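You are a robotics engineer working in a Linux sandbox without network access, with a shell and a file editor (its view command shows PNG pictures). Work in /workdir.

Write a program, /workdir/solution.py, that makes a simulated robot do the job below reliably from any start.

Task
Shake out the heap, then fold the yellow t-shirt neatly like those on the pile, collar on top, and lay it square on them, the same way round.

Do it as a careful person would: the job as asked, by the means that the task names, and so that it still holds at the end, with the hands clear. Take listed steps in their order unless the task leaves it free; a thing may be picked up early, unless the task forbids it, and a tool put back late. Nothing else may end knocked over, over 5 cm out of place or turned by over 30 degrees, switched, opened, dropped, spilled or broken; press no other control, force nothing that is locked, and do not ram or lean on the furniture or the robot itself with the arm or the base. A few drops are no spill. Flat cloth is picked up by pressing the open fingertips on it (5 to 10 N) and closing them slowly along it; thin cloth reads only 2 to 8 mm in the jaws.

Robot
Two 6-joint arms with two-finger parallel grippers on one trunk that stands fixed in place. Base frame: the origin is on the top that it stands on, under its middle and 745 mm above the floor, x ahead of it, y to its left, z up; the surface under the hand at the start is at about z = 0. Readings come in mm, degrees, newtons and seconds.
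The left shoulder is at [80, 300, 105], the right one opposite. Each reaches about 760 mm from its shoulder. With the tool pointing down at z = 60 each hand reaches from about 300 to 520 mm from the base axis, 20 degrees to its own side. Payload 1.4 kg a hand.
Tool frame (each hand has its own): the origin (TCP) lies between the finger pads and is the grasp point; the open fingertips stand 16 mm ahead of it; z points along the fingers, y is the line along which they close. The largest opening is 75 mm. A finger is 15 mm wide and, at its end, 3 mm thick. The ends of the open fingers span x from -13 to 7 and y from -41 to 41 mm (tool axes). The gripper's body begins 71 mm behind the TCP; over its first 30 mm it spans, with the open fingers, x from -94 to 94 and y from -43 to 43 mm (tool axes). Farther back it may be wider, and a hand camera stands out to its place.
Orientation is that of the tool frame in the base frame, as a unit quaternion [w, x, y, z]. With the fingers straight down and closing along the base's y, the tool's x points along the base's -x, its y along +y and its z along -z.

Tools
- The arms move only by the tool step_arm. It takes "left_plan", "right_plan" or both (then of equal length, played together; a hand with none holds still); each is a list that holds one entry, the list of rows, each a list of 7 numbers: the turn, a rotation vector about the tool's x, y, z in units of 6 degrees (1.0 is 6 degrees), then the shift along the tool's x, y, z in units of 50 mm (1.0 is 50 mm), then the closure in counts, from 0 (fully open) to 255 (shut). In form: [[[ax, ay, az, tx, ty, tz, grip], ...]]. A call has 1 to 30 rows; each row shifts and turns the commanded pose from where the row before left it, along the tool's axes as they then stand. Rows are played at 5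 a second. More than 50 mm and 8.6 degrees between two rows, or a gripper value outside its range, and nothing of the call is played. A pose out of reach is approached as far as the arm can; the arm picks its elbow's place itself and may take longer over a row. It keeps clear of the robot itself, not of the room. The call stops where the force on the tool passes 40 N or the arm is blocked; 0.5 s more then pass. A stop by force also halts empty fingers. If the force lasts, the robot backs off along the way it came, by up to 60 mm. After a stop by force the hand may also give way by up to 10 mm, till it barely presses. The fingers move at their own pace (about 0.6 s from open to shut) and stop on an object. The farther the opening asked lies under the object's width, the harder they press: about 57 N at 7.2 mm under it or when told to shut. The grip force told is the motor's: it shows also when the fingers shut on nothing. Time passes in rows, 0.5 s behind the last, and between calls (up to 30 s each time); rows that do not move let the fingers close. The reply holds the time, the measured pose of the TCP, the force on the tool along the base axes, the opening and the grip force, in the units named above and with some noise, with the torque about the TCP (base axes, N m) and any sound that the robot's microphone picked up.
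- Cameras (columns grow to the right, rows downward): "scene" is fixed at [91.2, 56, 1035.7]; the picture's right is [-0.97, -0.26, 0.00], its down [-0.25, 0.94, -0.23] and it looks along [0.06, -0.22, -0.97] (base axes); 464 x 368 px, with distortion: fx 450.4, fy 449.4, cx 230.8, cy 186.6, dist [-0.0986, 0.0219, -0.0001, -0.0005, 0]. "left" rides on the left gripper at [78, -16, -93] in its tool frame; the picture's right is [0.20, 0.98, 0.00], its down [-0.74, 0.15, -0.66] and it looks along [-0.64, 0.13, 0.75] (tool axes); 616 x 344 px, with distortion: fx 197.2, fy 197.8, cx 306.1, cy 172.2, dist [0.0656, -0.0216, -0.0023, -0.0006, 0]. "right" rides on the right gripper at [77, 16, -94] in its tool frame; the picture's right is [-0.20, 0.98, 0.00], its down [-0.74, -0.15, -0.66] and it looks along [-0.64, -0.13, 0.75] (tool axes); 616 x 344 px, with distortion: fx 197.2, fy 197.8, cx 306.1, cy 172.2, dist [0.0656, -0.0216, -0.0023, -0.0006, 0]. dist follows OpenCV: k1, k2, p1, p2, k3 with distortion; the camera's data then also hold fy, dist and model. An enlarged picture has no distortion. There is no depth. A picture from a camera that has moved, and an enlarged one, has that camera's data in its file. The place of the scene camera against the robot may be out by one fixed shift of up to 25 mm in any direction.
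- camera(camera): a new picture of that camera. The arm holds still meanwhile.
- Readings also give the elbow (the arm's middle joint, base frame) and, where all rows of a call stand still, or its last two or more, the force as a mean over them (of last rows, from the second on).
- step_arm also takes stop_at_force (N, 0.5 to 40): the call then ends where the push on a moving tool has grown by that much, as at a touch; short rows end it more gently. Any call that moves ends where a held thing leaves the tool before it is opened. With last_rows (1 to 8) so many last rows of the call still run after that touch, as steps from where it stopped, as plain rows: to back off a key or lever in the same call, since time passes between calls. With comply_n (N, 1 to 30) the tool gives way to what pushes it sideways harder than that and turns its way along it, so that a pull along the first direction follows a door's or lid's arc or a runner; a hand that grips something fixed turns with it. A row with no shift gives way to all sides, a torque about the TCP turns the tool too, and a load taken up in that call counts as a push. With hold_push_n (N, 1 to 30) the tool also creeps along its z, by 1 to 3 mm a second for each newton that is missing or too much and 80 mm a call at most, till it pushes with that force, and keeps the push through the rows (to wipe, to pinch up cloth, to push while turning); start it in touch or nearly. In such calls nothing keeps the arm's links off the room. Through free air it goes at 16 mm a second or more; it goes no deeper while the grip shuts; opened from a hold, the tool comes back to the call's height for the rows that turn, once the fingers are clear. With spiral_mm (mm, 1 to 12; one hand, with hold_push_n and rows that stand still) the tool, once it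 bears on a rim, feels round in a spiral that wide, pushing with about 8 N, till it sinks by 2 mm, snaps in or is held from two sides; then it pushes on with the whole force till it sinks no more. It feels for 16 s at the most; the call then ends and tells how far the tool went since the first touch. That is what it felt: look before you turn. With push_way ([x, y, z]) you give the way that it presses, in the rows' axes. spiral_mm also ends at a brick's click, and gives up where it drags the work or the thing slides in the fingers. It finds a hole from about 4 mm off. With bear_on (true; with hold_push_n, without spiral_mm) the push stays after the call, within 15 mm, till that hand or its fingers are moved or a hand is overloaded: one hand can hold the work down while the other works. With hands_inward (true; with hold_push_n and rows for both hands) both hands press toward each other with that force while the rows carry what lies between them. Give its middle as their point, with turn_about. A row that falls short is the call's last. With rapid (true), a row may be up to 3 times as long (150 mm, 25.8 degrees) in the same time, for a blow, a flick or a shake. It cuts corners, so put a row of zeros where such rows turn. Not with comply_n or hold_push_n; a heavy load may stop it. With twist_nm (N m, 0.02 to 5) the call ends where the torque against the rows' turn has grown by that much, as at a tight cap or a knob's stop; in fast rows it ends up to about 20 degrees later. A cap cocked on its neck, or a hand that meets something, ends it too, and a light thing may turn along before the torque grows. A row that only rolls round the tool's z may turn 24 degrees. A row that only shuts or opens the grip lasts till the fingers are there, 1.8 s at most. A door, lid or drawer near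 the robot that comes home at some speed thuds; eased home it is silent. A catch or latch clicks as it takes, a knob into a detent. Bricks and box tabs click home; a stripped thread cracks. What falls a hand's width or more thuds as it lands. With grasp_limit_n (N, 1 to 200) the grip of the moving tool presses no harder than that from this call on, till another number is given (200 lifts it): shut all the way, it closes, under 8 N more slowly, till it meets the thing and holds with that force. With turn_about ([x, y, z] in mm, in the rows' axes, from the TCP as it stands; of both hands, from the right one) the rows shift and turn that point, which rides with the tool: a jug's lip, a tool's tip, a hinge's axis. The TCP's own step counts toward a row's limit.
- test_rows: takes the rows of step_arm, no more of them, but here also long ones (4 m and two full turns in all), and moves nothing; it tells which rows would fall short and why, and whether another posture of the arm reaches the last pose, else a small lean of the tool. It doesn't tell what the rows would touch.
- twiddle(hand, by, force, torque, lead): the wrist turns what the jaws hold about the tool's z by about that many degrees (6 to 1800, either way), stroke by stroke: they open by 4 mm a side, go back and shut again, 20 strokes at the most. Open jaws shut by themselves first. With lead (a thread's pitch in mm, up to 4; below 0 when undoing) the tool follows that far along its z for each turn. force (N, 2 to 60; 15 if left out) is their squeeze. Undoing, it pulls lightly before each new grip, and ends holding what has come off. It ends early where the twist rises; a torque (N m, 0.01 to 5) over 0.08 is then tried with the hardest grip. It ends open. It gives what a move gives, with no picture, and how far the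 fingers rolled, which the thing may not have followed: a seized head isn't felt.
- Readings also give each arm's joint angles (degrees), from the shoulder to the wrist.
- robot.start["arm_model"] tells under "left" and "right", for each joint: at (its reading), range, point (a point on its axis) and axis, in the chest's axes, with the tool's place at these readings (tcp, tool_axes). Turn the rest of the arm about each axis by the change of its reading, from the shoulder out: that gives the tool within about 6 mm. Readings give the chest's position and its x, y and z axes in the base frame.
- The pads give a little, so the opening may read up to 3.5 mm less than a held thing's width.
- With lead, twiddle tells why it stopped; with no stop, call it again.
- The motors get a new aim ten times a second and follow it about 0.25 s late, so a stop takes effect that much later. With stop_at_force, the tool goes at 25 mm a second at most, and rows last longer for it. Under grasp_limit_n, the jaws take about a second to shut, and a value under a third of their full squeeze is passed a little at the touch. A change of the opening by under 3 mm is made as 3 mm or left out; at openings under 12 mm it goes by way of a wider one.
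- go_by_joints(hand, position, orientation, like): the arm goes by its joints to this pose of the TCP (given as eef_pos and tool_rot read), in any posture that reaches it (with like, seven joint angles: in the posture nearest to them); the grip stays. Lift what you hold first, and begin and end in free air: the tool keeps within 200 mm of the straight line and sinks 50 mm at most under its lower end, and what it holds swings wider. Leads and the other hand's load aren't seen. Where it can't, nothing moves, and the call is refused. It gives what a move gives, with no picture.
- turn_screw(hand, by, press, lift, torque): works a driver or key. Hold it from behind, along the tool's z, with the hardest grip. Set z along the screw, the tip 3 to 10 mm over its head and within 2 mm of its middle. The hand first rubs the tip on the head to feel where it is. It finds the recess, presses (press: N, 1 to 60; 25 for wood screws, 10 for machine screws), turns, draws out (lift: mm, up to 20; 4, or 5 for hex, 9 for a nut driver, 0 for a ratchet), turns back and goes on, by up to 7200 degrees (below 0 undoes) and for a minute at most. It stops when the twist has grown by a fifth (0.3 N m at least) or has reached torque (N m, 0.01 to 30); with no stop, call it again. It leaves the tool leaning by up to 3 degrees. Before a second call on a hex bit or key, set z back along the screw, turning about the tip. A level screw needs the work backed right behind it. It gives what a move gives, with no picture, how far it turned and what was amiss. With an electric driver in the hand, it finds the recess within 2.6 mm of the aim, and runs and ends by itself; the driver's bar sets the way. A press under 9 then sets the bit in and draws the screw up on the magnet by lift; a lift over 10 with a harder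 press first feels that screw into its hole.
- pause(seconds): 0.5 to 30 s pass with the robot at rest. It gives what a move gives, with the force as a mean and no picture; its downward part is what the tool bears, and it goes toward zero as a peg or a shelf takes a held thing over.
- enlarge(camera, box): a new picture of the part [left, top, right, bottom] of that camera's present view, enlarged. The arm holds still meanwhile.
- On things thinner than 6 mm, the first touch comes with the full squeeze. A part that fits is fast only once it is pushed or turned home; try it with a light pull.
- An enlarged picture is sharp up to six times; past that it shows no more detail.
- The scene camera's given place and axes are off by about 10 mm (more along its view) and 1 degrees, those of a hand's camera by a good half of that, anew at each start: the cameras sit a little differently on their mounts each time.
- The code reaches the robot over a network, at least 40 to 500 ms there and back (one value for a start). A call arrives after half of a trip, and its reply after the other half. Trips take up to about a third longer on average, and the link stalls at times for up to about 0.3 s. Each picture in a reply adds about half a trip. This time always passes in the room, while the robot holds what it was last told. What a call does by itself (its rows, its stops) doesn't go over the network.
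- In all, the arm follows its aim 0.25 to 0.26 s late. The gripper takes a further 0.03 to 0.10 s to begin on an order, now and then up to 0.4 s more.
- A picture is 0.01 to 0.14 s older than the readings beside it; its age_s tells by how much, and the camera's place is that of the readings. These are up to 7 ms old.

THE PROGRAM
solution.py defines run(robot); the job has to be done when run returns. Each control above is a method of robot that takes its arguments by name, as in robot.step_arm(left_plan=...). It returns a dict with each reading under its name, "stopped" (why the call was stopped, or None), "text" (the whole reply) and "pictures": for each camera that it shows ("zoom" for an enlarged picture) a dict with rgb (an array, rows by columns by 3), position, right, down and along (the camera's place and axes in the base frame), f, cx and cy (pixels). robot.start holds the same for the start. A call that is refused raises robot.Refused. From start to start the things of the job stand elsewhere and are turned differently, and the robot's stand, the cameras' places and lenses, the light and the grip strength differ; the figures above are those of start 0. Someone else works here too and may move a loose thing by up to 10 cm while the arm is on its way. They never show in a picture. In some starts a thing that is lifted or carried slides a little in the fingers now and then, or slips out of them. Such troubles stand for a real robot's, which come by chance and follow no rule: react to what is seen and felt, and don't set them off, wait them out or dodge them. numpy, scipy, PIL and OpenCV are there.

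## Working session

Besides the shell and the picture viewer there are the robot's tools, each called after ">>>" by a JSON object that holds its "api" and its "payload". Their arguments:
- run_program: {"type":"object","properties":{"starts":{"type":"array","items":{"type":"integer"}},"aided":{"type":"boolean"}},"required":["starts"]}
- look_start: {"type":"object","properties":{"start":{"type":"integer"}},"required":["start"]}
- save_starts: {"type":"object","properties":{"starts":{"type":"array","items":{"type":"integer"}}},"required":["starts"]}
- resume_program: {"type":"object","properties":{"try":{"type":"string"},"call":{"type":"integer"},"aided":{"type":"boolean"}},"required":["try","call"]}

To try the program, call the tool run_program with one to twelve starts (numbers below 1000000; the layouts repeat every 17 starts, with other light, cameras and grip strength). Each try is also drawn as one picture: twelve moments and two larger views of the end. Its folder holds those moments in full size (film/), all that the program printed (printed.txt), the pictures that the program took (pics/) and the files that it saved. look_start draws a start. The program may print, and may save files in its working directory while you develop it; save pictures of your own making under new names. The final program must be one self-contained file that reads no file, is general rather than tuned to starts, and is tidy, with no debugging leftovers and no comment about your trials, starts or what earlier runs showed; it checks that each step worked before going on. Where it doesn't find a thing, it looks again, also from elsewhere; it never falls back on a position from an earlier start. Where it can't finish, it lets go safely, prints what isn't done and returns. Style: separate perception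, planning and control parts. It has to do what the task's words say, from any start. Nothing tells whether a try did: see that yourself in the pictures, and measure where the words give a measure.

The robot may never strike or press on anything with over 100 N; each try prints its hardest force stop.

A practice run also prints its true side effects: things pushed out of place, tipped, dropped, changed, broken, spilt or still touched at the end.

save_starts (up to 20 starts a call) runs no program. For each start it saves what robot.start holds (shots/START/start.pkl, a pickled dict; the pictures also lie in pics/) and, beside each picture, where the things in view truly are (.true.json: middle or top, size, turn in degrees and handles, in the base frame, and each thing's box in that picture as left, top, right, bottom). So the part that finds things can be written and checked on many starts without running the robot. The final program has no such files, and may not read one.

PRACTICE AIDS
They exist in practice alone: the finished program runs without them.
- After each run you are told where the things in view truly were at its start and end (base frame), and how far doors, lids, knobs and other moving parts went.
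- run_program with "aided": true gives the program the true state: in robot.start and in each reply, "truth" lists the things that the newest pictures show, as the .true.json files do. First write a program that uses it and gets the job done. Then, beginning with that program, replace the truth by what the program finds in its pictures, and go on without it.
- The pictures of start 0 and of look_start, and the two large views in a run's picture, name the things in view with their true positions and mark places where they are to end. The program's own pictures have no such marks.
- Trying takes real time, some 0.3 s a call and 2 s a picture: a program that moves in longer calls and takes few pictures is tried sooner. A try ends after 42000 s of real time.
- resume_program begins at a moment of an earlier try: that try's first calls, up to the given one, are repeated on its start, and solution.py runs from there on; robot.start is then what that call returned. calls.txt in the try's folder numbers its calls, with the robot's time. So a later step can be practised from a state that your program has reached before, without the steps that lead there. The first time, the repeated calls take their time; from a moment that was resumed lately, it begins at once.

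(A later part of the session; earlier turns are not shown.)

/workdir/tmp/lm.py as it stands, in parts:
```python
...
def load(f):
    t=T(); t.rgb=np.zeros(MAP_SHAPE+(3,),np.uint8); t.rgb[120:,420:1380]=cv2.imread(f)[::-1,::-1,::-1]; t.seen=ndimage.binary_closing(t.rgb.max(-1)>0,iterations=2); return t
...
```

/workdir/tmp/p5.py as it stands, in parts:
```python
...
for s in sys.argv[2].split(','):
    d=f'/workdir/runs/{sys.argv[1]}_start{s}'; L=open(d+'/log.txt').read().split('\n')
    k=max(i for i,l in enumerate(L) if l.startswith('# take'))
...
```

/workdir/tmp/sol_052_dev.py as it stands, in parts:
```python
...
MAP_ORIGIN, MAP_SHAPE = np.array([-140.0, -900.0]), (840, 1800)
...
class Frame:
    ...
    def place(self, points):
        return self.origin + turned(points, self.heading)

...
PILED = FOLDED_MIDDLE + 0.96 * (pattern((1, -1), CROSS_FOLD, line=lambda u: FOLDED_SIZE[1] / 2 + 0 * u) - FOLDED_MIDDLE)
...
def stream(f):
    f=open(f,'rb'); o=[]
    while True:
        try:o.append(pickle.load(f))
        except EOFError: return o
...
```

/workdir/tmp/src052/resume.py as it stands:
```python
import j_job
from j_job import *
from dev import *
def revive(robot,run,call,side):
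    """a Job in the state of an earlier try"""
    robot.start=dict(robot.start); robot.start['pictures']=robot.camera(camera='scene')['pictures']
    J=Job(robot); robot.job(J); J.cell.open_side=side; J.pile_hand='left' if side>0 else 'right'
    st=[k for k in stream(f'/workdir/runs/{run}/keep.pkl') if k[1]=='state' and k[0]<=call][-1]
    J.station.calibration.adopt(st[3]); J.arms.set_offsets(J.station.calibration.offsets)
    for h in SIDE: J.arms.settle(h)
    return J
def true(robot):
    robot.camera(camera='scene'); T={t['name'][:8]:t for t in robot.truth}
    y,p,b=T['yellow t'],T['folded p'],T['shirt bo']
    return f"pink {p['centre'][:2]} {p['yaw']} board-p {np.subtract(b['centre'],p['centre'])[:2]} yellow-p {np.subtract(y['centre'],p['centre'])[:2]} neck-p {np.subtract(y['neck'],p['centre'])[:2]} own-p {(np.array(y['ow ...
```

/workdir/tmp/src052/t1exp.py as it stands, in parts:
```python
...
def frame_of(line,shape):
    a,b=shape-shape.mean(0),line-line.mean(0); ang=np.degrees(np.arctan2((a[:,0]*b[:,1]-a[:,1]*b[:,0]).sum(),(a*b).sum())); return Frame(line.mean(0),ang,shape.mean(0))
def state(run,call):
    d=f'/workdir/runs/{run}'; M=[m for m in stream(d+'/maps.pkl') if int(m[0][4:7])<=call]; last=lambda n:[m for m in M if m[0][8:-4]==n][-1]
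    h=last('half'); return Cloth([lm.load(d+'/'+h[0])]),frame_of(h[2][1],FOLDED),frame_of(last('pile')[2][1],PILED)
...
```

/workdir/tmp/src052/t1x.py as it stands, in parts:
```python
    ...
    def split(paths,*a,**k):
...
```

>>> {"api": "run_program", "payload": {"starts": [256,257,259,260,261,262,263,264,265,266,267,269]}}

```text
start 256: the program ran to its end; ended at 483 s after 360 calls; force stops 0; side effects: none; picture: runs/052_start256/film.png
truly, at the start (base frame, mm): yellow t-shirt middle [217.0, -106.0, 28.0], its own corners (two of the hem, then the upper outer ends) [[277.0, -133.0, 2.0], [261.0, -42.0, 2.0], [234.0, -11.0, 1.0], [250.0, -194.0, 1.0]], the middle of its top edge [121.0, -72.0, 2.0], 21% lying open; folded pink t-shirt middle [385.0, -597.0, 39.0], turned 109.0 degrees; folded green t-shirt middle [376.0, -607.0, 18.0], turned 106.0 degrees; shirt board middle [382.0, -603.0, 4.0], turned 108.0 degrees
truly, at the end (base frame, mm): yellow t-shirt middle [408.0, -590.0, 66.0], its own corners (two of the hem, then the upper outer ends) [[334.0, -671.0, 51.0], [307.0, -576.0, 58.0], [357.0, -633.0, 60.0], [373.0, -588.0, 66.0]], the middle of its top edge [295.0, -606.0, 51.0], 26% lying open; folded pink t-shirt middle [391.0, -590.0, 39.0], turned 101.0 degrees; folded green t-shirt middle [380.0, -603.0, 18.0], turned 98.0 degrees; shirt board middle [387.0, -597.0, 4.0], turned 100.0 degrees

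start 257: the program ran to its end; ended at 464 s after 346 calls; force stops 0; side effects: none; picture: runs/052_start257/film.png
truly, at the start (base frame, mm): yellow t-shirt middle [227.0, -41.0, 28.0], its own corners (two of the hem, then the upper outer ends) [[288.0, -63.0, 2.0], [266.0, 26.0, 2.0], [237.0, 55.0, 1.0], [265.0, -126.0, 1.0]], the middle of its top edge [128.0, -13.0, 2.0], 21% lying open; folded pink t-shirt middle [316.0, -535.0, 39.0], turned 67.0 degrees; folded green t-shirt middle [307.0, -540.0, 18.0], turned 65.0 degrees; shirt board middle [310.0, -538.0, 4.0], turned 66.0 degrees
truly, at the end (base frame, mm): yellow t-shirt middle [316.0, -540.0, 65.0], its own corners (two of the hem, then the upper outer ends) [[243.0, -534.0, 57.0], [247.0, -467.0, 56.0], [261.0, -573.0, 71.0], [293.0, -475.0, 73.0]], the middle of its top edge [208.0, -486.0, 51.0], 26% lying open; folded pink t-shirt middle [299.0, -531.0, 39.0], turned 69.0 degrees; folded green t-shirt middle [290.0, -536.0, 18.0], turned 67.0 degrees; shirt board middle [292.0, -535.0, 4.0], turned 68.0 degrees

start 259: the program ran to its end; ended at 463 s after 354 calls; force stops 0; side effects: none; picture: runs/052_start259/film.png
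truly, at the start (base frame, mm): yellow t-shirt middle [233.0, 14.0, 28.0], its own corners (two of the hem, then the upper outer ends) [[169.0, 4.0, 2.0], [231.0, -64.0, 2.0], [270.0, -76.0, 1.0], [159.0, 70.0, 1.0]], the middle of its top edge [333.0, 36.0, 2.0], 21% lying open; folded pink t-shirt middle [76.0, 579.0, 39.0], turned -92.0 degrees; folded green t-shirt middle [86.0, 580.0, 18.0], turned -95.0 degrees; shirt board middle [81.0, 583.0, 4.0], turned -93.0 degrees
truly, at the end (base frame, mm): yellow t-shirt middle [62.0, 575.0, 65.0], its own corners (two of the hem, then the upper outer ends) [[149.0, 671.0, 48.0], [131.0, 535.0, 57.0], [120.0, 611.0, 56.0], [125.0, 541.0, 67.0]], the middle of its top edge [163.0, 566.0, 51.0], 27% lying open

start 260: the program ran to its end; ended at 582 s after 335 calls; force stops 0; side effects: none; picture: runs/052_start260/film.png
truly, at the start (base frame, mm): yellow t-shirt middle [187.0, 80.0, 28.0], its own corners (two of the hem, then the upper outer ends) [[245.0, 50.0, 2.0], [234.0, 142.0, 2.0], [209.0, 174.0, 1.0], [214.0, -9.0, 1.0]], the middle of its top edge [93.0, 120.0, 2.0], 21% lying open; folded pink t-shirt middle [309.0, -489.0, 39.0], turned 89.0 degrees; folded green t-shirt middle [299.0, -491.0, 18.0], turned 86.0 degrees; shirt board middle [303.0, -493.0, 4.0], turned 88.0 degrees
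truly, at the end (base frame, mm): yellow t-shirt middle [321.0, -489.0, 67.0], its own corners (two of the hem, then the upper outer ends) [[242.0, -518.0, 56.0], [233.0, -452.0, 57.0], [278.0, -525.0, 71.0], [294.0, -432.0, 72.0]], the middle of its top edge [206.0, -484.0, 51.0], 24% lying open; folded pink t-shirt middle [305.0, -489.0, 39.0], turned 85.0 degrees; folded green t-shirt middle [295.0, -488.0, 18.0], turned 83.0 degrees; shirt board middle [299.0, -494.0, 4.0], turned 84.0 degrees

start 261: the program ran to its end; ended at 600 s after 476 calls; force stops 0; side effects: none; picture: runs/052_start261/film.png
truly, at the start (base frame, mm): yellow t-shirt middle [320.0, 35.0, 28.0], its own corners (two of the hem, then the upper outer ends) [[264.0, 70.0, 2.0], [267.0, -22.0, 2.0], [288.0, -57.0, 1.0], [301.0, 126.0, 1.0]], the middle of its top edge [410.0, -14.0, 2.0], 20% lying open; folded pink t-shirt middle [183.0, 564.0, 39.0], turned -59.0 degrees; folded green t-shirt middle [188.0, 569.0, 18.0], turned -61.0 degrees; shirt board middle [185.0, 571.0, 4.0], turned -60.0 degrees
truly, at the end (base frame, mm): yellow t-shirt middle [208.0, 570.0, 62.0], its own corners (two of the hem, then the upper outer ends) [[244.0, 654.0, 66.0], [355.0, 534.0, 16.0], [269.0, 644.0, 59.0], [253.0, 593.0, 59.0]], the middle of its top edge [290.0, 628.0, 61.0], 29% lying open; folded pink t-shirt middle [211.0, 564.0, 39.0], turned -66.0 degrees; folded green t-shirt middle [217.0, 573.0, 18.0], turned -69.0 degrees; shirt board middle [212.0, 573.0, 4.0], turned -68.0 degrees

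start 262: the program ran to its end; ended at 635 s after 485 calls; force stops 0; side effects: none; picture: runs/052_start262/film.png
truly, at the start (base frame, mm): yellow t-shirt middle [325.0, 90.0, 28.0], its own corners (two of the hem, then the upper outer ends) [[260.0, 91.0, 2.0], [309.0, 14.0, 2.0], [346.0, -5.0, 1.0], [262.0, 158.0, 1.0]], the middle of its top edge [427.0, 94.0, 2.0], 21% lying open; folded pink t-shirt middle [172.0, 663.0, 39.0], turned -69.0 degrees; folded green t-shirt middle [181.0, 672.0, 18.0], turned -72.0 degrees; shirt board middle [175.0, 670.0, 4.0], turned -70.0 degrees
truly, at the end (base frame, mm): yellow t-shirt middle [163.0, 663.0, 66.0], its own corners (two of the hem, then the upper outer ends) [[228.0, 762.0, 56.0], [244.0, 654.0, 63.0], [206.0, 733.0, 71.0], [218.0, 631.0, 73.0]], the middle of its top edge [264.0, 700.0, 51.0], 25% lying open

start 263: the program ran to its end; ended at 442 s after 339 calls; force stops 0; side effects: none; picture: runs/052_start263/film.png
truly, at the start (base frame, mm): yellow t-shirt middle [252.0, 7.0, 28.0], its own corners (two of the hem, then the upper outer ends) [[316.0, -9.0, 2.0], [284.0, 78.0, 2.0], [253.0, 104.0, 1.0], [299.0, -74.0, 1.0]], the middle of its top edge [151.0, 25.0, 2.0], 21% lying open; folded pink t-shirt middle [380.0, -575.0, 39.0], turned 116.0 degrees; folded green t-shirt middle [373.0, -581.0, 18.0], turned 113.0 degrees; shirt board middle [377.0, -582.0, 4.0], turned 114.0 degrees
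truly, at the end (base frame, mm): yellow t-shirt middle [395.0, -581.0, 67.0], its own corners (two of the hem, then the upper outer ends) [[311.0, -635.0, 58.0], [296.0, -608.0, 57.0], [398.0, -614.0, 77.0], [342.0, -562.0, 64.0]], the middle of its top edge [298.0, -633.0, 55.0], 22% lying open; folded pink t-shirt middle [379.0, -574.0, 39.0], turned 103.0 degrees; folded green t-shirt middle [368.0, -587.0, 18.0], turned 100.0 degrees; shirt board middle [374.0, -581.0, 4.0], turned 101.0 degrees

start 264: the program ran to its end; ended at 480 s after 369 calls; force stops 0; side effects: none; picture: runs/052_start264/film.png
truly, at the start (base frame, mm): yellow t-shirt middle [258.0, 33.0, 28.0], its own corners (two of the hem, then the upper outer ends) [[205.0, 72.0, 2.0], [202.0, -20.0, 2.0], [222.0, -56.0, 1.0], [245.0, 126.0, 1.0]], the middle of its top edge [345.0, -20.0, 2.0], 21% lying open
truly, at the end (base frame, mm): yellow t-shirt middle [28.0, 583.0, 64.0], its own corners (two of the hem, then the upper outer ends) [[144.0, 639.0, 59.0], [88.0, 508.0, 59.0], [91.0, 612.0, 58.0], [90.0, 546.0, 70.0]], the middle of its top edge [127.0, 558.0, 57.0], 27% lying open

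start 265: the program ran to its end; ended at 601 s after 411 calls; force stops 0; side effects: none; picture: runs/052_start265/film.png
truly, at the start (base frame, mm): yellow t-shirt middle [233.0, 32.0, 28.0], its own corners (two of the hem, then the upper outer ends) [[170.0, 49.0, 2.0], [199.0, -38.0, 2.0], [230.0, -65.0, 1.0], [188.0, 114.0, 1.0]], the middle of its top edge [333.0, 12.0, 2.0], 20% lying open; folded pink t-shirt middle [96.0, 604.0, 39.0], turned -92.0 degrees; folded green t-shirt middle [106.0, 605.0, 18.0], turned -94.0 degrees; shirt board middle [101.0, 608.0, 4.0], turned -93.0 degrees
truly, at the end (base frame, mm): yellow t-shirt middle [88.0, 602.0, 64.0], its own corners (two of the hem, then the upper outer ends) [[166.0, 668.0, 52.0], [183.0, 546.0, 57.0], [140.0, 646.0, 66.0], [160.0, 586.0, 66.0]], the middle of its top edge [190.0, 604.0, 52.0], 26% lying open

start 266: the program ran to its end; ended at 432 s after 326 calls; force stops 0; side effects: none; picture: runs/052_start266/film.png
truly, at the start (base frame, mm): yellow t-shirt middle [179.0, -80.0, 28.0], its own corners (two of the hem, then the upper outer ends) [[244.0, -88.0, 2.0], [202.0, -7.0, 2.0], [168.0, 15.0, 1.0], [236.0, -155.0, 1.0]], the middle of its top edge [77.0, -76.0, 2.0], 20% lying open; folded pink t-shirt middle [346.0, -551.0, 39.0], turned 90.0 degrees; folded green t-shirt middle [336.0, -553.0, 18.0], turned 87.0 degrees; shirt board middle [340.0, -555.0, 4.0], turned 88.0 degrees
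truly, at the end (base frame, mm): yellow t-shirt middle [349.0, -554.0, 66.0], its own corners (two of the hem, then the upper outer ends) [[282.0, -578.0, 52.0], [254.0, -483.0, 55.0], [288.0, -574.0, 74.0], [319.0, -525.0, 69.0]], the middle of its top edge [233.0, -551.0, 51.0], 26% lying open; folded pink t-shirt middle [338.0, -555.0, 39.0], turned 89.0 degrees; folded green t-shirt middle [327.0, -557.0, 18.0], turned 86.0 degrees; shirt board middle [332.0, -560.0, 4.0], turned 87.0 degrees

start 267: the program ran to its end; ended at 606 s after 462 calls; force stops 0; side effects: none; picture: runs/052_start267/film.png
truly, at the start (base frame, mm): yellow t-shirt middle [169.0, 35.0, 28.0], its own corners (two of the hem, then the upper outer ends) [[227.0, 5.0, 2.0], [216.0, 96.0, 2.0], [192.0, 129.0, 1.0], [196.0, -54.0, 1.0]], the middle of its top edge [75.0, 75.0, 2.0], 20% lying open; folded pink t-shirt middle [333.0, -559.0, 39.0], turned 84.0 degrees; folded green t-shirt middle [323.0, -557.0, 18.0], turned 81.0 degrees; shirt board middle [327.0, -563.0, 4.0], turned 83.0 degrees
truly, at the end (base frame, mm): yellow t-shirt middle [417.0, -14.0, -3.0], its own corners (two of the hem, then the upper outer ends) [[492.0, -244.0, 9.0], [233.0, -195.0, 5.0], [222.0, 157.0, 6.0], [583.0, -3.0, -114.0]], the middle of its top edge [481.0, 171.0, 2.0], 85% lying open; folded pink t-shirt middle [333.0, -559.0, 39.0], turned 84.0 degrees; folded green t-shirt middle [323.0, -557.0, 18.0], turned 81.0 degrees; shirt board middle [327.0, -563.0, 4.0], turned 83.0 degrees

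start 269: the program ran to its end; ended at 585 s after 370 calls; force stops 0; side effects: none; picture: runs/052_start269/film.png
truly, at the start (base frame, mm): yellow t-shirt middle [235.0, 43.0, 28.0], its own corners (two of the hem, then the upper outer ends) [[171.0, 58.0, 2.0], [203.0, -28.0, 2.0], [235.0, -54.0, 1.0], [187.0, 123.0, 1.0]], the middle of its top edge [336.0, 26.0, 2.0], 20% lying open; folded pink t-shirt middle [68.0, 576.0, 39.0], turned -90.0 degrees; folded green t-shirt middle [78.0, 579.0, 18.0], turned -93.0 degrees
truly, at the end (base frame, mm): yellow t-shirt middle [62.0, 586.0, 64.0], its own corners (two of the hem, then the upper outer ends) [[132.0, 646.0, 53.0], [139.0, 538.0, 63.0], [86.0, 623.0, 61.0], [140.0, 546.0, 70.0]], the middle of its top edge [175.0, 601.0, 51.0], 27% lying open
```

```bash
cd /workdir/tmp; python p7.py 052; for s in 256 257 259 260 261 262 263 264 265 266 267 269; do echo "== $s $(cat ../runs/052_start$s/printed.txt | tr -s ' ' | head -3)"; grep -E "^# (bulge|tucked|Setback|Missed|Slipped|located|margins)" ../runs/052_start$s/log.txt | cut -c1-110 | awk '{ if ($2=="located") printf "%s ", $3; else print "\n   " $0 }'; echo; done
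```

```text
052 256 R fold   6 collar  -8 right  -6 left   2 size [227. 186.]
052 257 R fold   8 collar -10 right  -0 left  -5 size [227. 184.]
052 260 R fold   6 collar  -1 right -12 left  -6 size [234. 171.]
052 263 R fold   9 collar   5 right -20 left   8 size [243. 178.]
052 266 R fold   4 collar   9 right  -7 left  -3 size [243. 179.]
052 259 L fold  -1 collar  -1 right   5 left  18 size [227. 213.]
052 261 L fold   5 collar   8 right  14 left  20 size [242. 222.]
052 262 L fold  -6 collar   8 right  10 left  -2 size [232. 197.]
052 264 L fold   2 collar -10 right   7 left  14 size [221. 211.]
052 265 L fold  -6 collar   5 right   6 left  -7 size [227. 188.]
052 269 L fold  -1 collar  -2 right  -3 left  11 size [226. 197.]
== 256 The shirt lies folded on the pile.
 
cuff cuff hem hem side side half 
   # margins [  6.2  -6.2 -15.8  -0.5] [293.3   5. ] []

== 257 The shirt lies folded on the pile.
 
cuff cuff hem hem side side half 
   # margins [  6.8  -4.4 -16.9  -6.1] [293.7   0.9] []

== 259 The shirt lies folded on the pile.
 
cuff cuff hem hem sidehang side half 
   # margins [-2.4  1.6 -3.9 13.8] [313.3  -2.7] []

== 260 The shirt lies folded on the pile.
 
cuff cuff hem hem side side half 
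   # margins [  4.5 -13.6  -8.2  -8.2] [295.4   2.8] []

== 261 The shirt lies folded on the pile.
 
cuff cuff hem hem sidehang rehang rehang rehang 
   # Missed the fingers did not catch the cloth
side side tuck tuck half 
   # bulge 1.0 352 102 24

   # tucked left [351.4  75.9] 52.98584782122947 [-70.4   2.7  -7.5] [-1.7  2.   0. ]

   # margins [ 2.8 11.8  3.9 14.6] [301.2   1.9] []

== 262 The shirt lies folded on the pile.
 
cuff cuff hem hem sidehang rehang rehang rehang side half 
   # bulge -1.0 365 94 16

   # tucked left [365.3 -65.6] 57.43745972465837 [-73.7   5.6 -19.2] [-0.7 -0.9  0.6]

   # margins [-7.1 -0.3  1.8 -4.8] [309.2  -0.2] []

== 263 The shirt lies folded on the pile.
 
cuff cuff hem hem side side half 
   # bulge 1.0 361 94 23

   # tucked right [361.1  62.9] 52.074559094680964 [-80.   0.   0.] [ 2.  -1.   0.7]

   # margins [  5.3 -22.7  -1.    3.5] [287.8  10.1] []

== 264 The shirt lies folded on the pile.
 
cuff cuff hem hem sidehang side half 
   # margins [  1.2   4.2 -12.8  10.7] [312.8   0. ] []

== 265 The shirt lies folded on the pile.
 
cuff cuff hem hem sidehang rehang side half 
   # bulge -1.0 369 94 16

   # tucked left [367.8 -67.3] 55.92189035894978 [-76.7   4.6 -19.5] [ 3.  -1.8  0. ]

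   # bulge 1.0 381 94 18

   # tucked left [381.  67.] 52.14617952248376 [-76.7   1.8  -7.8] [-2.3  2.2  0.2]

   # margins [-8.2 -0.5  4.2 -9.5] [315.6  -3.7] []

== 266 The shirt lies folded on the pile.
 
cuff cuff hem hem side side half 
   # bulge -1.0 390 94 12

   # tucked right [388.6 -63.6] 52.81027077893142 [87.1  0.   0. ] [ 2.   1.2 -0.7]

   # margins [ 3.5 -9.8 -2.2 -5.9] [295.2   0.1] []

== 267 Not done: the shirt does not come to lie flat.
 
cuff cuff hem cuff cuff 
   # Missed the fingers did not catch the cloth
hem hem hem 
   # Missed the fingers did not catch the cloth
hem hem cuff cuff cuff hem cuff 
   # Setback the shirt does not come to lie flat

== 269 The shirt lies folded on the pile.
 
cuff cuff hem hem sidehang side half 
   # margins [-1.8 -3.8 -5.8  8.7] [313.9  13.5] []
```

View /workdir/tmp/a.png

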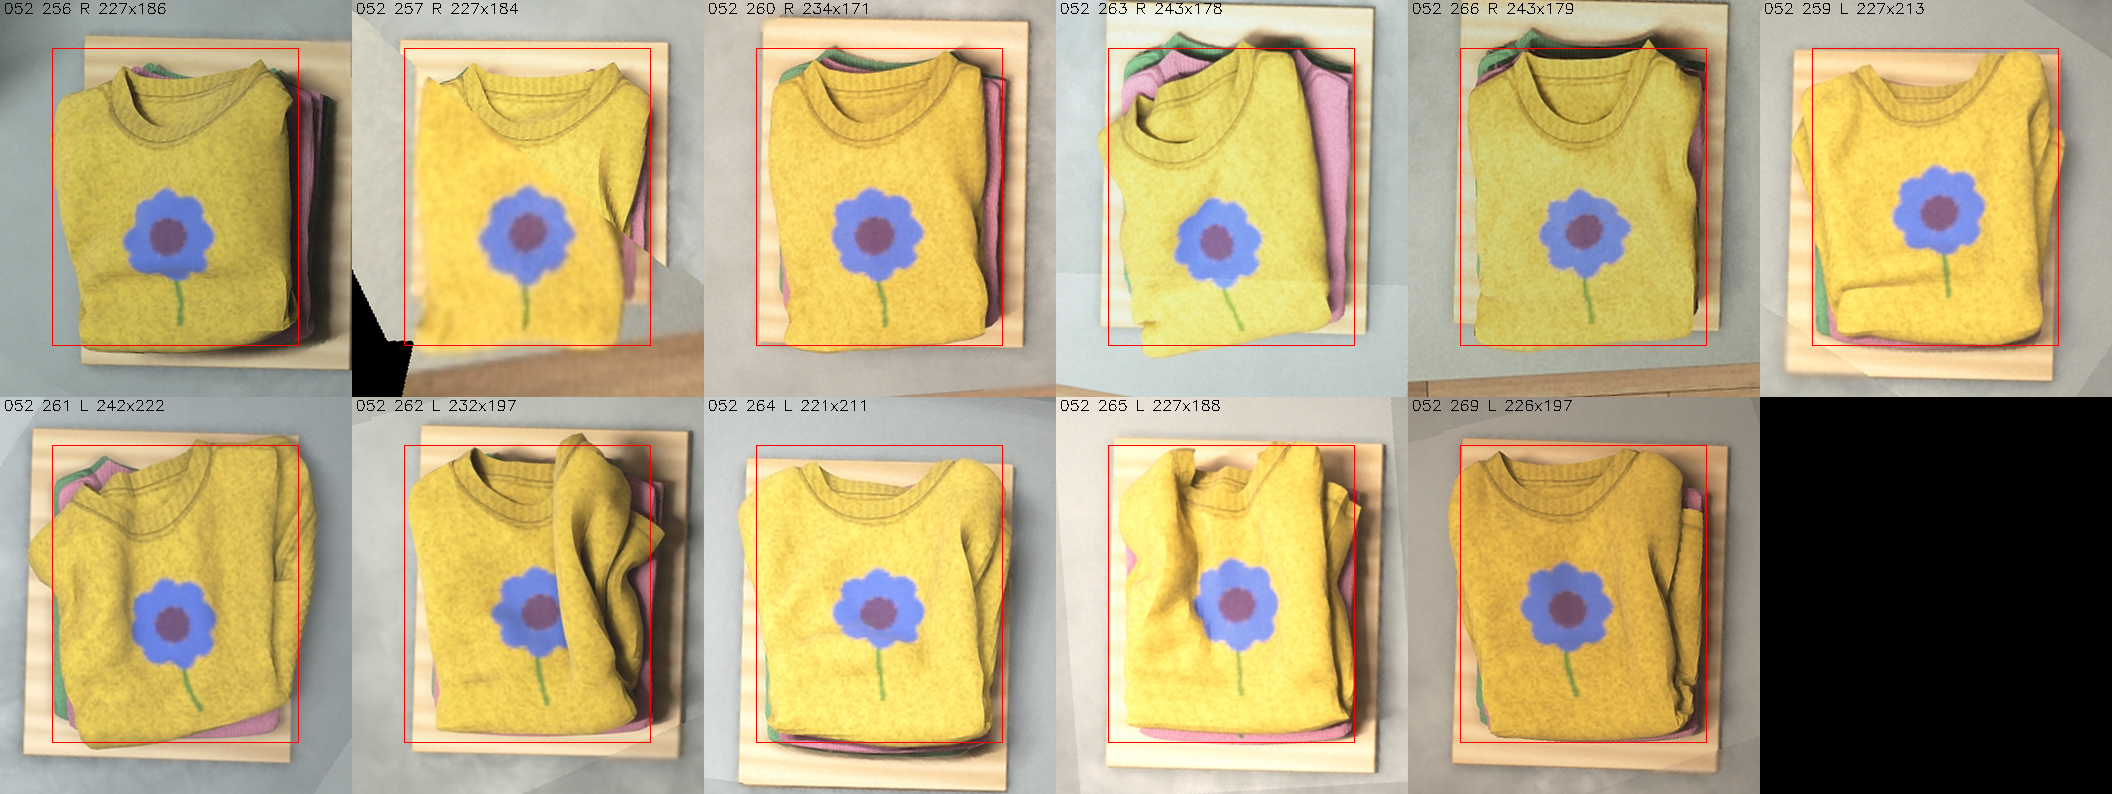

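```bash
cd /workdir/tmp; cat > w4.py <<'EOF'
# w4.py RUN starts : tops before and after tucks
from lm import *
from t1exp import frame_of
ims=[]
for s in sys.argv[2].split(','):
    d=f'/workdir/runs/{sys.argv[1]}_start{s}'
    for f,_,lines,_ in stream(d+'/maps.pkl'):
        if f[8:-4] not in ('before','top'): continue
        t=load(d+'/'+f); F=frame_of(lines[1],PILED); sc=1.25
        U,W=np.meshgrid(np.arange(470,170,-1/sc),np.arange(135,-135,-1/sc),indexing='ij'); P=(F.place(np.stack([U,W],-1))-MAP_ORIGIN).astype(np.float32)
        im=cv2.remap(t.rgb[...,::-1].copy(),P[...,1],P[...,0],cv2.INTER_CUBIC); cv2.rectangle(im,(int(40.5*sc),int(33*sc)),(int(229.5*sc),int(262*sc)),(0,0,255),1); cv2.putText(im,s+f[7:-4],(3,13),0,.5,(0,0,0),1); ims.append(im)
n=min(6,len(ims))
while len(ims)%n: ims.append(ims[0]*0)
cv2.imwrite('a.png',np.vstack([np.hstack(ims[i:i+n]) for i in range(0,len(ims),n)]))
EOF
python w4.py 052 261,262,263,266,265; cp a.png a1.png; python q1.py 052 261,262,263,265; python z1.py 052
```

```text
Traceback (most recent call last):
  File "/workdir/tmp/z1.py", line 23, in <module>
    y=[t for t in truth if 'yellow' in t['name']][0]; N=F.local(np.array(y['neck'][:2]))
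                  ^^^^^
TypeError: 'NoneType' object is not iterable
```

View /workdir/tmp/a1.png

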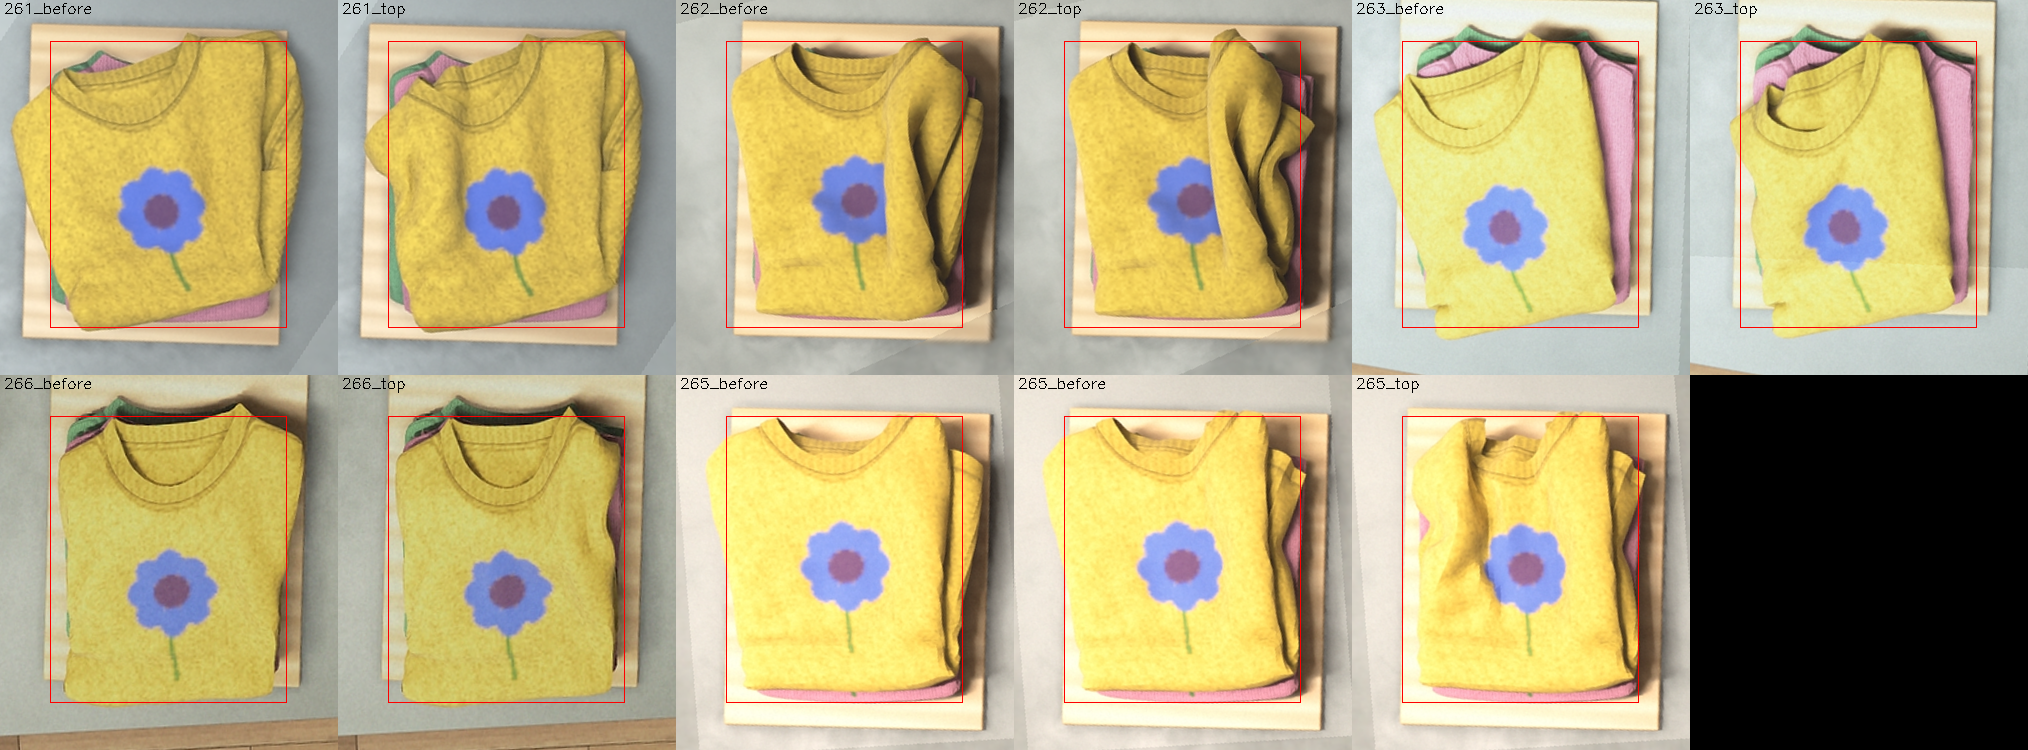

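View /workdir/tmp/a.png

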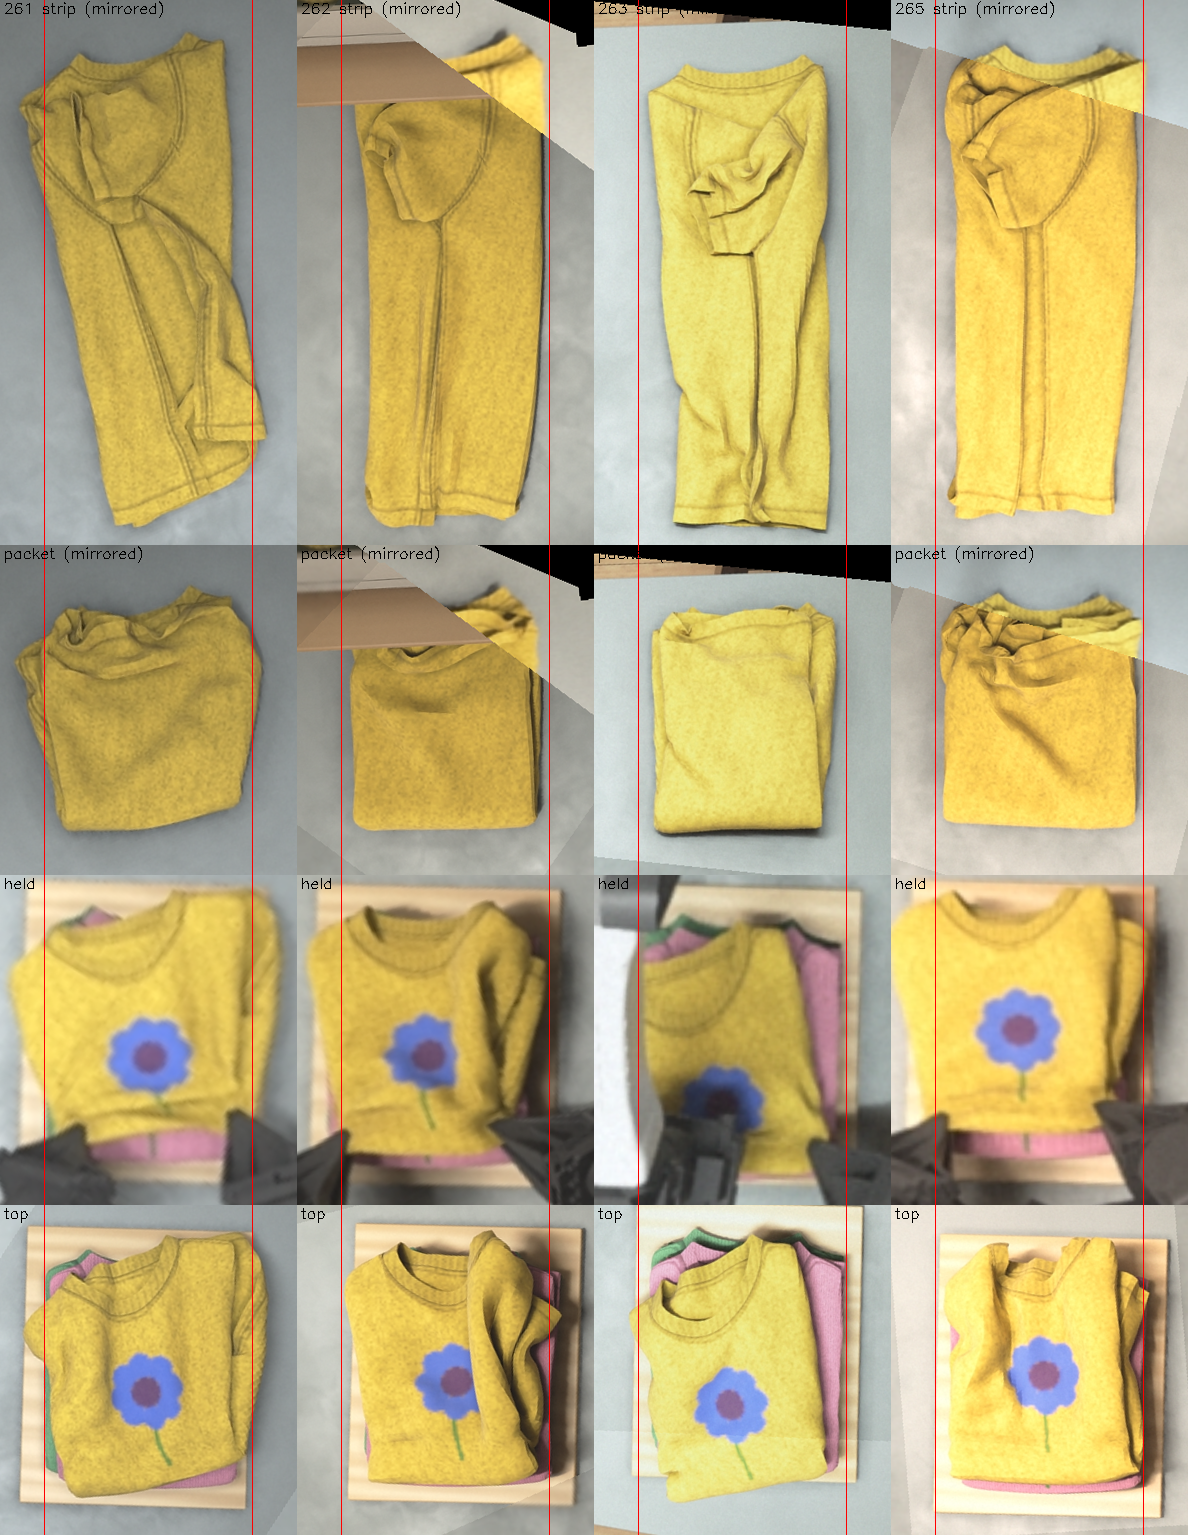

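```bash
cd /workdir/tmp; cat y2.py; python y2.py 052 267 all 0.42; grep -E "^# " ../runs/052_start267/log.txt | grep -vE "^# (mid|take|spotted|survey)" | cut -c1-170 | head -120
```

```text
# y2.py RUN start names [scale] [x0,x1,y0,y1]: maps of one try
from lm import *
S=Sheet(float(sys.argv[4]) if len(sys.argv)>4 else .6, eval(sys.argv[5]) if len(sys.argv)>5 else (100,640,-300,300)); d=f'/workdir/runs/{sys.argv[1]}_start{sys.argv[2]}'
for f,marks,lines,truth in stream(d+'/maps.pkl'):
    if sys.argv[3]=='all' or f[8:-4] in sys.argv[3].split(','): S.add(load(d+'/'+f).rgb,f[4:-4],lines[1] if len(lines)>1 else (),[m for m in marks if m is not None])
S.save(int(sys.argv[6]) if len(sys.argv)>6 else 5)
# pile at [ 401.  -473.6] 34316.0 [ 357.3 -549.4]
# pile [ 327.4 -563.9] 172.1 0.98 38157.0 [288.1   0.5] []
# pinched left Grip 42 lag -0.5 gap 2.0 [-7.1 -1.   1.2]
# pinched right Grip 42 lag -6.0 gap 2.0 [-5.5  2.5  5.3]
# span 451.6891797213758
# opened [8, 48] [1.9, 1.9]
# located cuff [506.1 -35.1] -176.6 0.85 106747.0
# located cuff [503.8 -34.1] -177.1 0.99 106459.0
# pinched left Scoop 37 lag 3.4 gap 2.5 [ 3.3  0.9 -2.9]
# pinched right Scoop 37 lag 5.8 gap 2.0 [ 5.7 -0.9 -2.4]
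# span 315.3768618899896
# opened [20, 34] [2.2, 1.8]
# located hem [136.4   4.4] -7.3 0.86 143334.0
# pinched left Grip 42 lag -0.1 gap 3.0 [ 1.2 -1.   0.3]
# pinched right Grip 42 lag -2.7 gap 2.3 [-1.2  2.6 -1.9]
# span 434.7096957756196
# opened [48, 48] [2.8, 2.3]
# located cuff [541.9 -24.3] -179.5 0.6 116952.0
# located cuff [544.7 -24.3] -179.2 0.76 117917.0
# pinched left Scoop 37 lag 6.1 gap 1.9 [ 8.3 -5.5  1. ]
# pinched right Scoop 37 lag 5.2 gap 0.0 [7.8 4.2 0.2]
# pinched right Scoop 37 lag 6.5 gap 0.7 [ 5.3 10.1 -0.3]
# opened [20, 20] [1.9, 0.4]
# Missed the fingers did not catch the cloth
# located hem [551.2 -25.7] 179.4 0.95 113131.0
# pinched left Scoop 37 lag 7.0 gap 2.3 [ 9.3 -3.   1.3]
# pinched right Scoop 37 lag 5.0 gap 0.0 [8.1 4.7 0.4]
# pinched right Scoop 37 lag 6.5 gap 2.8 [ 5.8 10.7  0.1]
# span 310.50559247892727
# opened [8, 48] [1.9, 2.2]
# located hem [138.4   9.3] -11.8 0.53 129652.0
# pinched left Scoop 37 lag 0.3 gap 2.8 [-1.1 -6.5  5.5]
# pinched right Scoop 37 lag 0.8 gap 6.0 [-1.9 -8.2  5.8]
# span 307.85235902671275
# opened [48, 48] [2.8, 3.2]
# located hem [114.5  -1.5] -10.6 0.57 130309.0
# pinched left Scoop 37 lag 25.9 gap 0.0 [-25.2   7.    0.2]
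# pinched right Scoop 37 lag 0.8 gap 3.9 [-8.3 -7.3  8.6]
# pinched left Scoop 37 lag 22.1 gap 0.0 [-16.9   1.8  -0.1]
# opened [20, 38] [0.0, 3.7]
# Missed the fingers did not catch the cloth
# located hem [140.9 -33.9] -4.0 0.89 125843.0
# pinched left Scoop 37 lag 0.5 gap 1.9 [-1.6 -4.6  1.8]
# pinched right Scoop 37 lag 1.8 gap 3.5 [-9.8 -6.2  8.9]
# span 295.97255890110233
# opened [34, 48] [1.8, 3.4]
# located hem [135.8  14.9] -14.8 0.41 121749.0
# pinched left Grip 42 lag -3.2 gap 2.9 [-0.4 -3.5  0.1]
# pinched right Grip 42 lag -2.8 gap 2.5 [-1.6  2.6 -0. ]
# span 270.61170598379226
# opened [48, 48] [2.8, 1.9]
# located cuff [512.  -3.] -160.9 0.42 127553.0
# pinched left Grip 42 lag -0.7 gap 2.9 [ 1.5 -2.1 -0.7]
# pinched right Grip 42 lag -1.1 gap 3.4 [ 3.9  5.5 -0.5]
# span 314.7576693297104
# opened [48, 48] [2.8, 2.9]
# located cuff [511.7 -61.4] -176.3 0.46 111104.0
# pinched left Grip 42 lag -1.2 gap 2.3 [ 1.7 -2.3 -0. ]
# pinched right Grip 42 lag 0.4 gap 0.0 [ 1.3  1.8 -3.2]
# pinched right Grip 42 lag 4.8 gap 2.5 [ 3.3 11.4 -2.7]
# span 201.91615709588294
# opened [48, 48] [2.3, 2.5]
# located cuff [546.9 -50.1] 177.0 0.34 82436.0
# pinched left Scoop 37 lag 9.7 gap 4.8 [  1.8 -12.1   2.8]
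# pinched right Scoop 37 lag 5.8 gap 0.0 [12.2 -0.  -8.4]
# pinched right Scoop 37 lag 0.4 gap 3.1 [ 6.9 10.1 -0.3]
# span 308.06230892214467
# opened [34, 20] [4.2, 2.5]
# located hem [143.    3.1] -2.7 0.3 88058.0
# pinched left Grip 42 lag -1.0 gap 2.9 [-3.4  0.9 -0.8]
# pinched right Grip 42 lag -3.0 gap 2.2 [-2.8 -1.4  0.2]
# span 343.00034521941456
# opened [48, 48] [2.5, 1.9]
# located cuff [533.8 -97. ] 168.4 0.59 126801.0
# Setback the shirt does not come to lie flat
# Traceback (most recent call last):
# Traceback (most recent call last):
```

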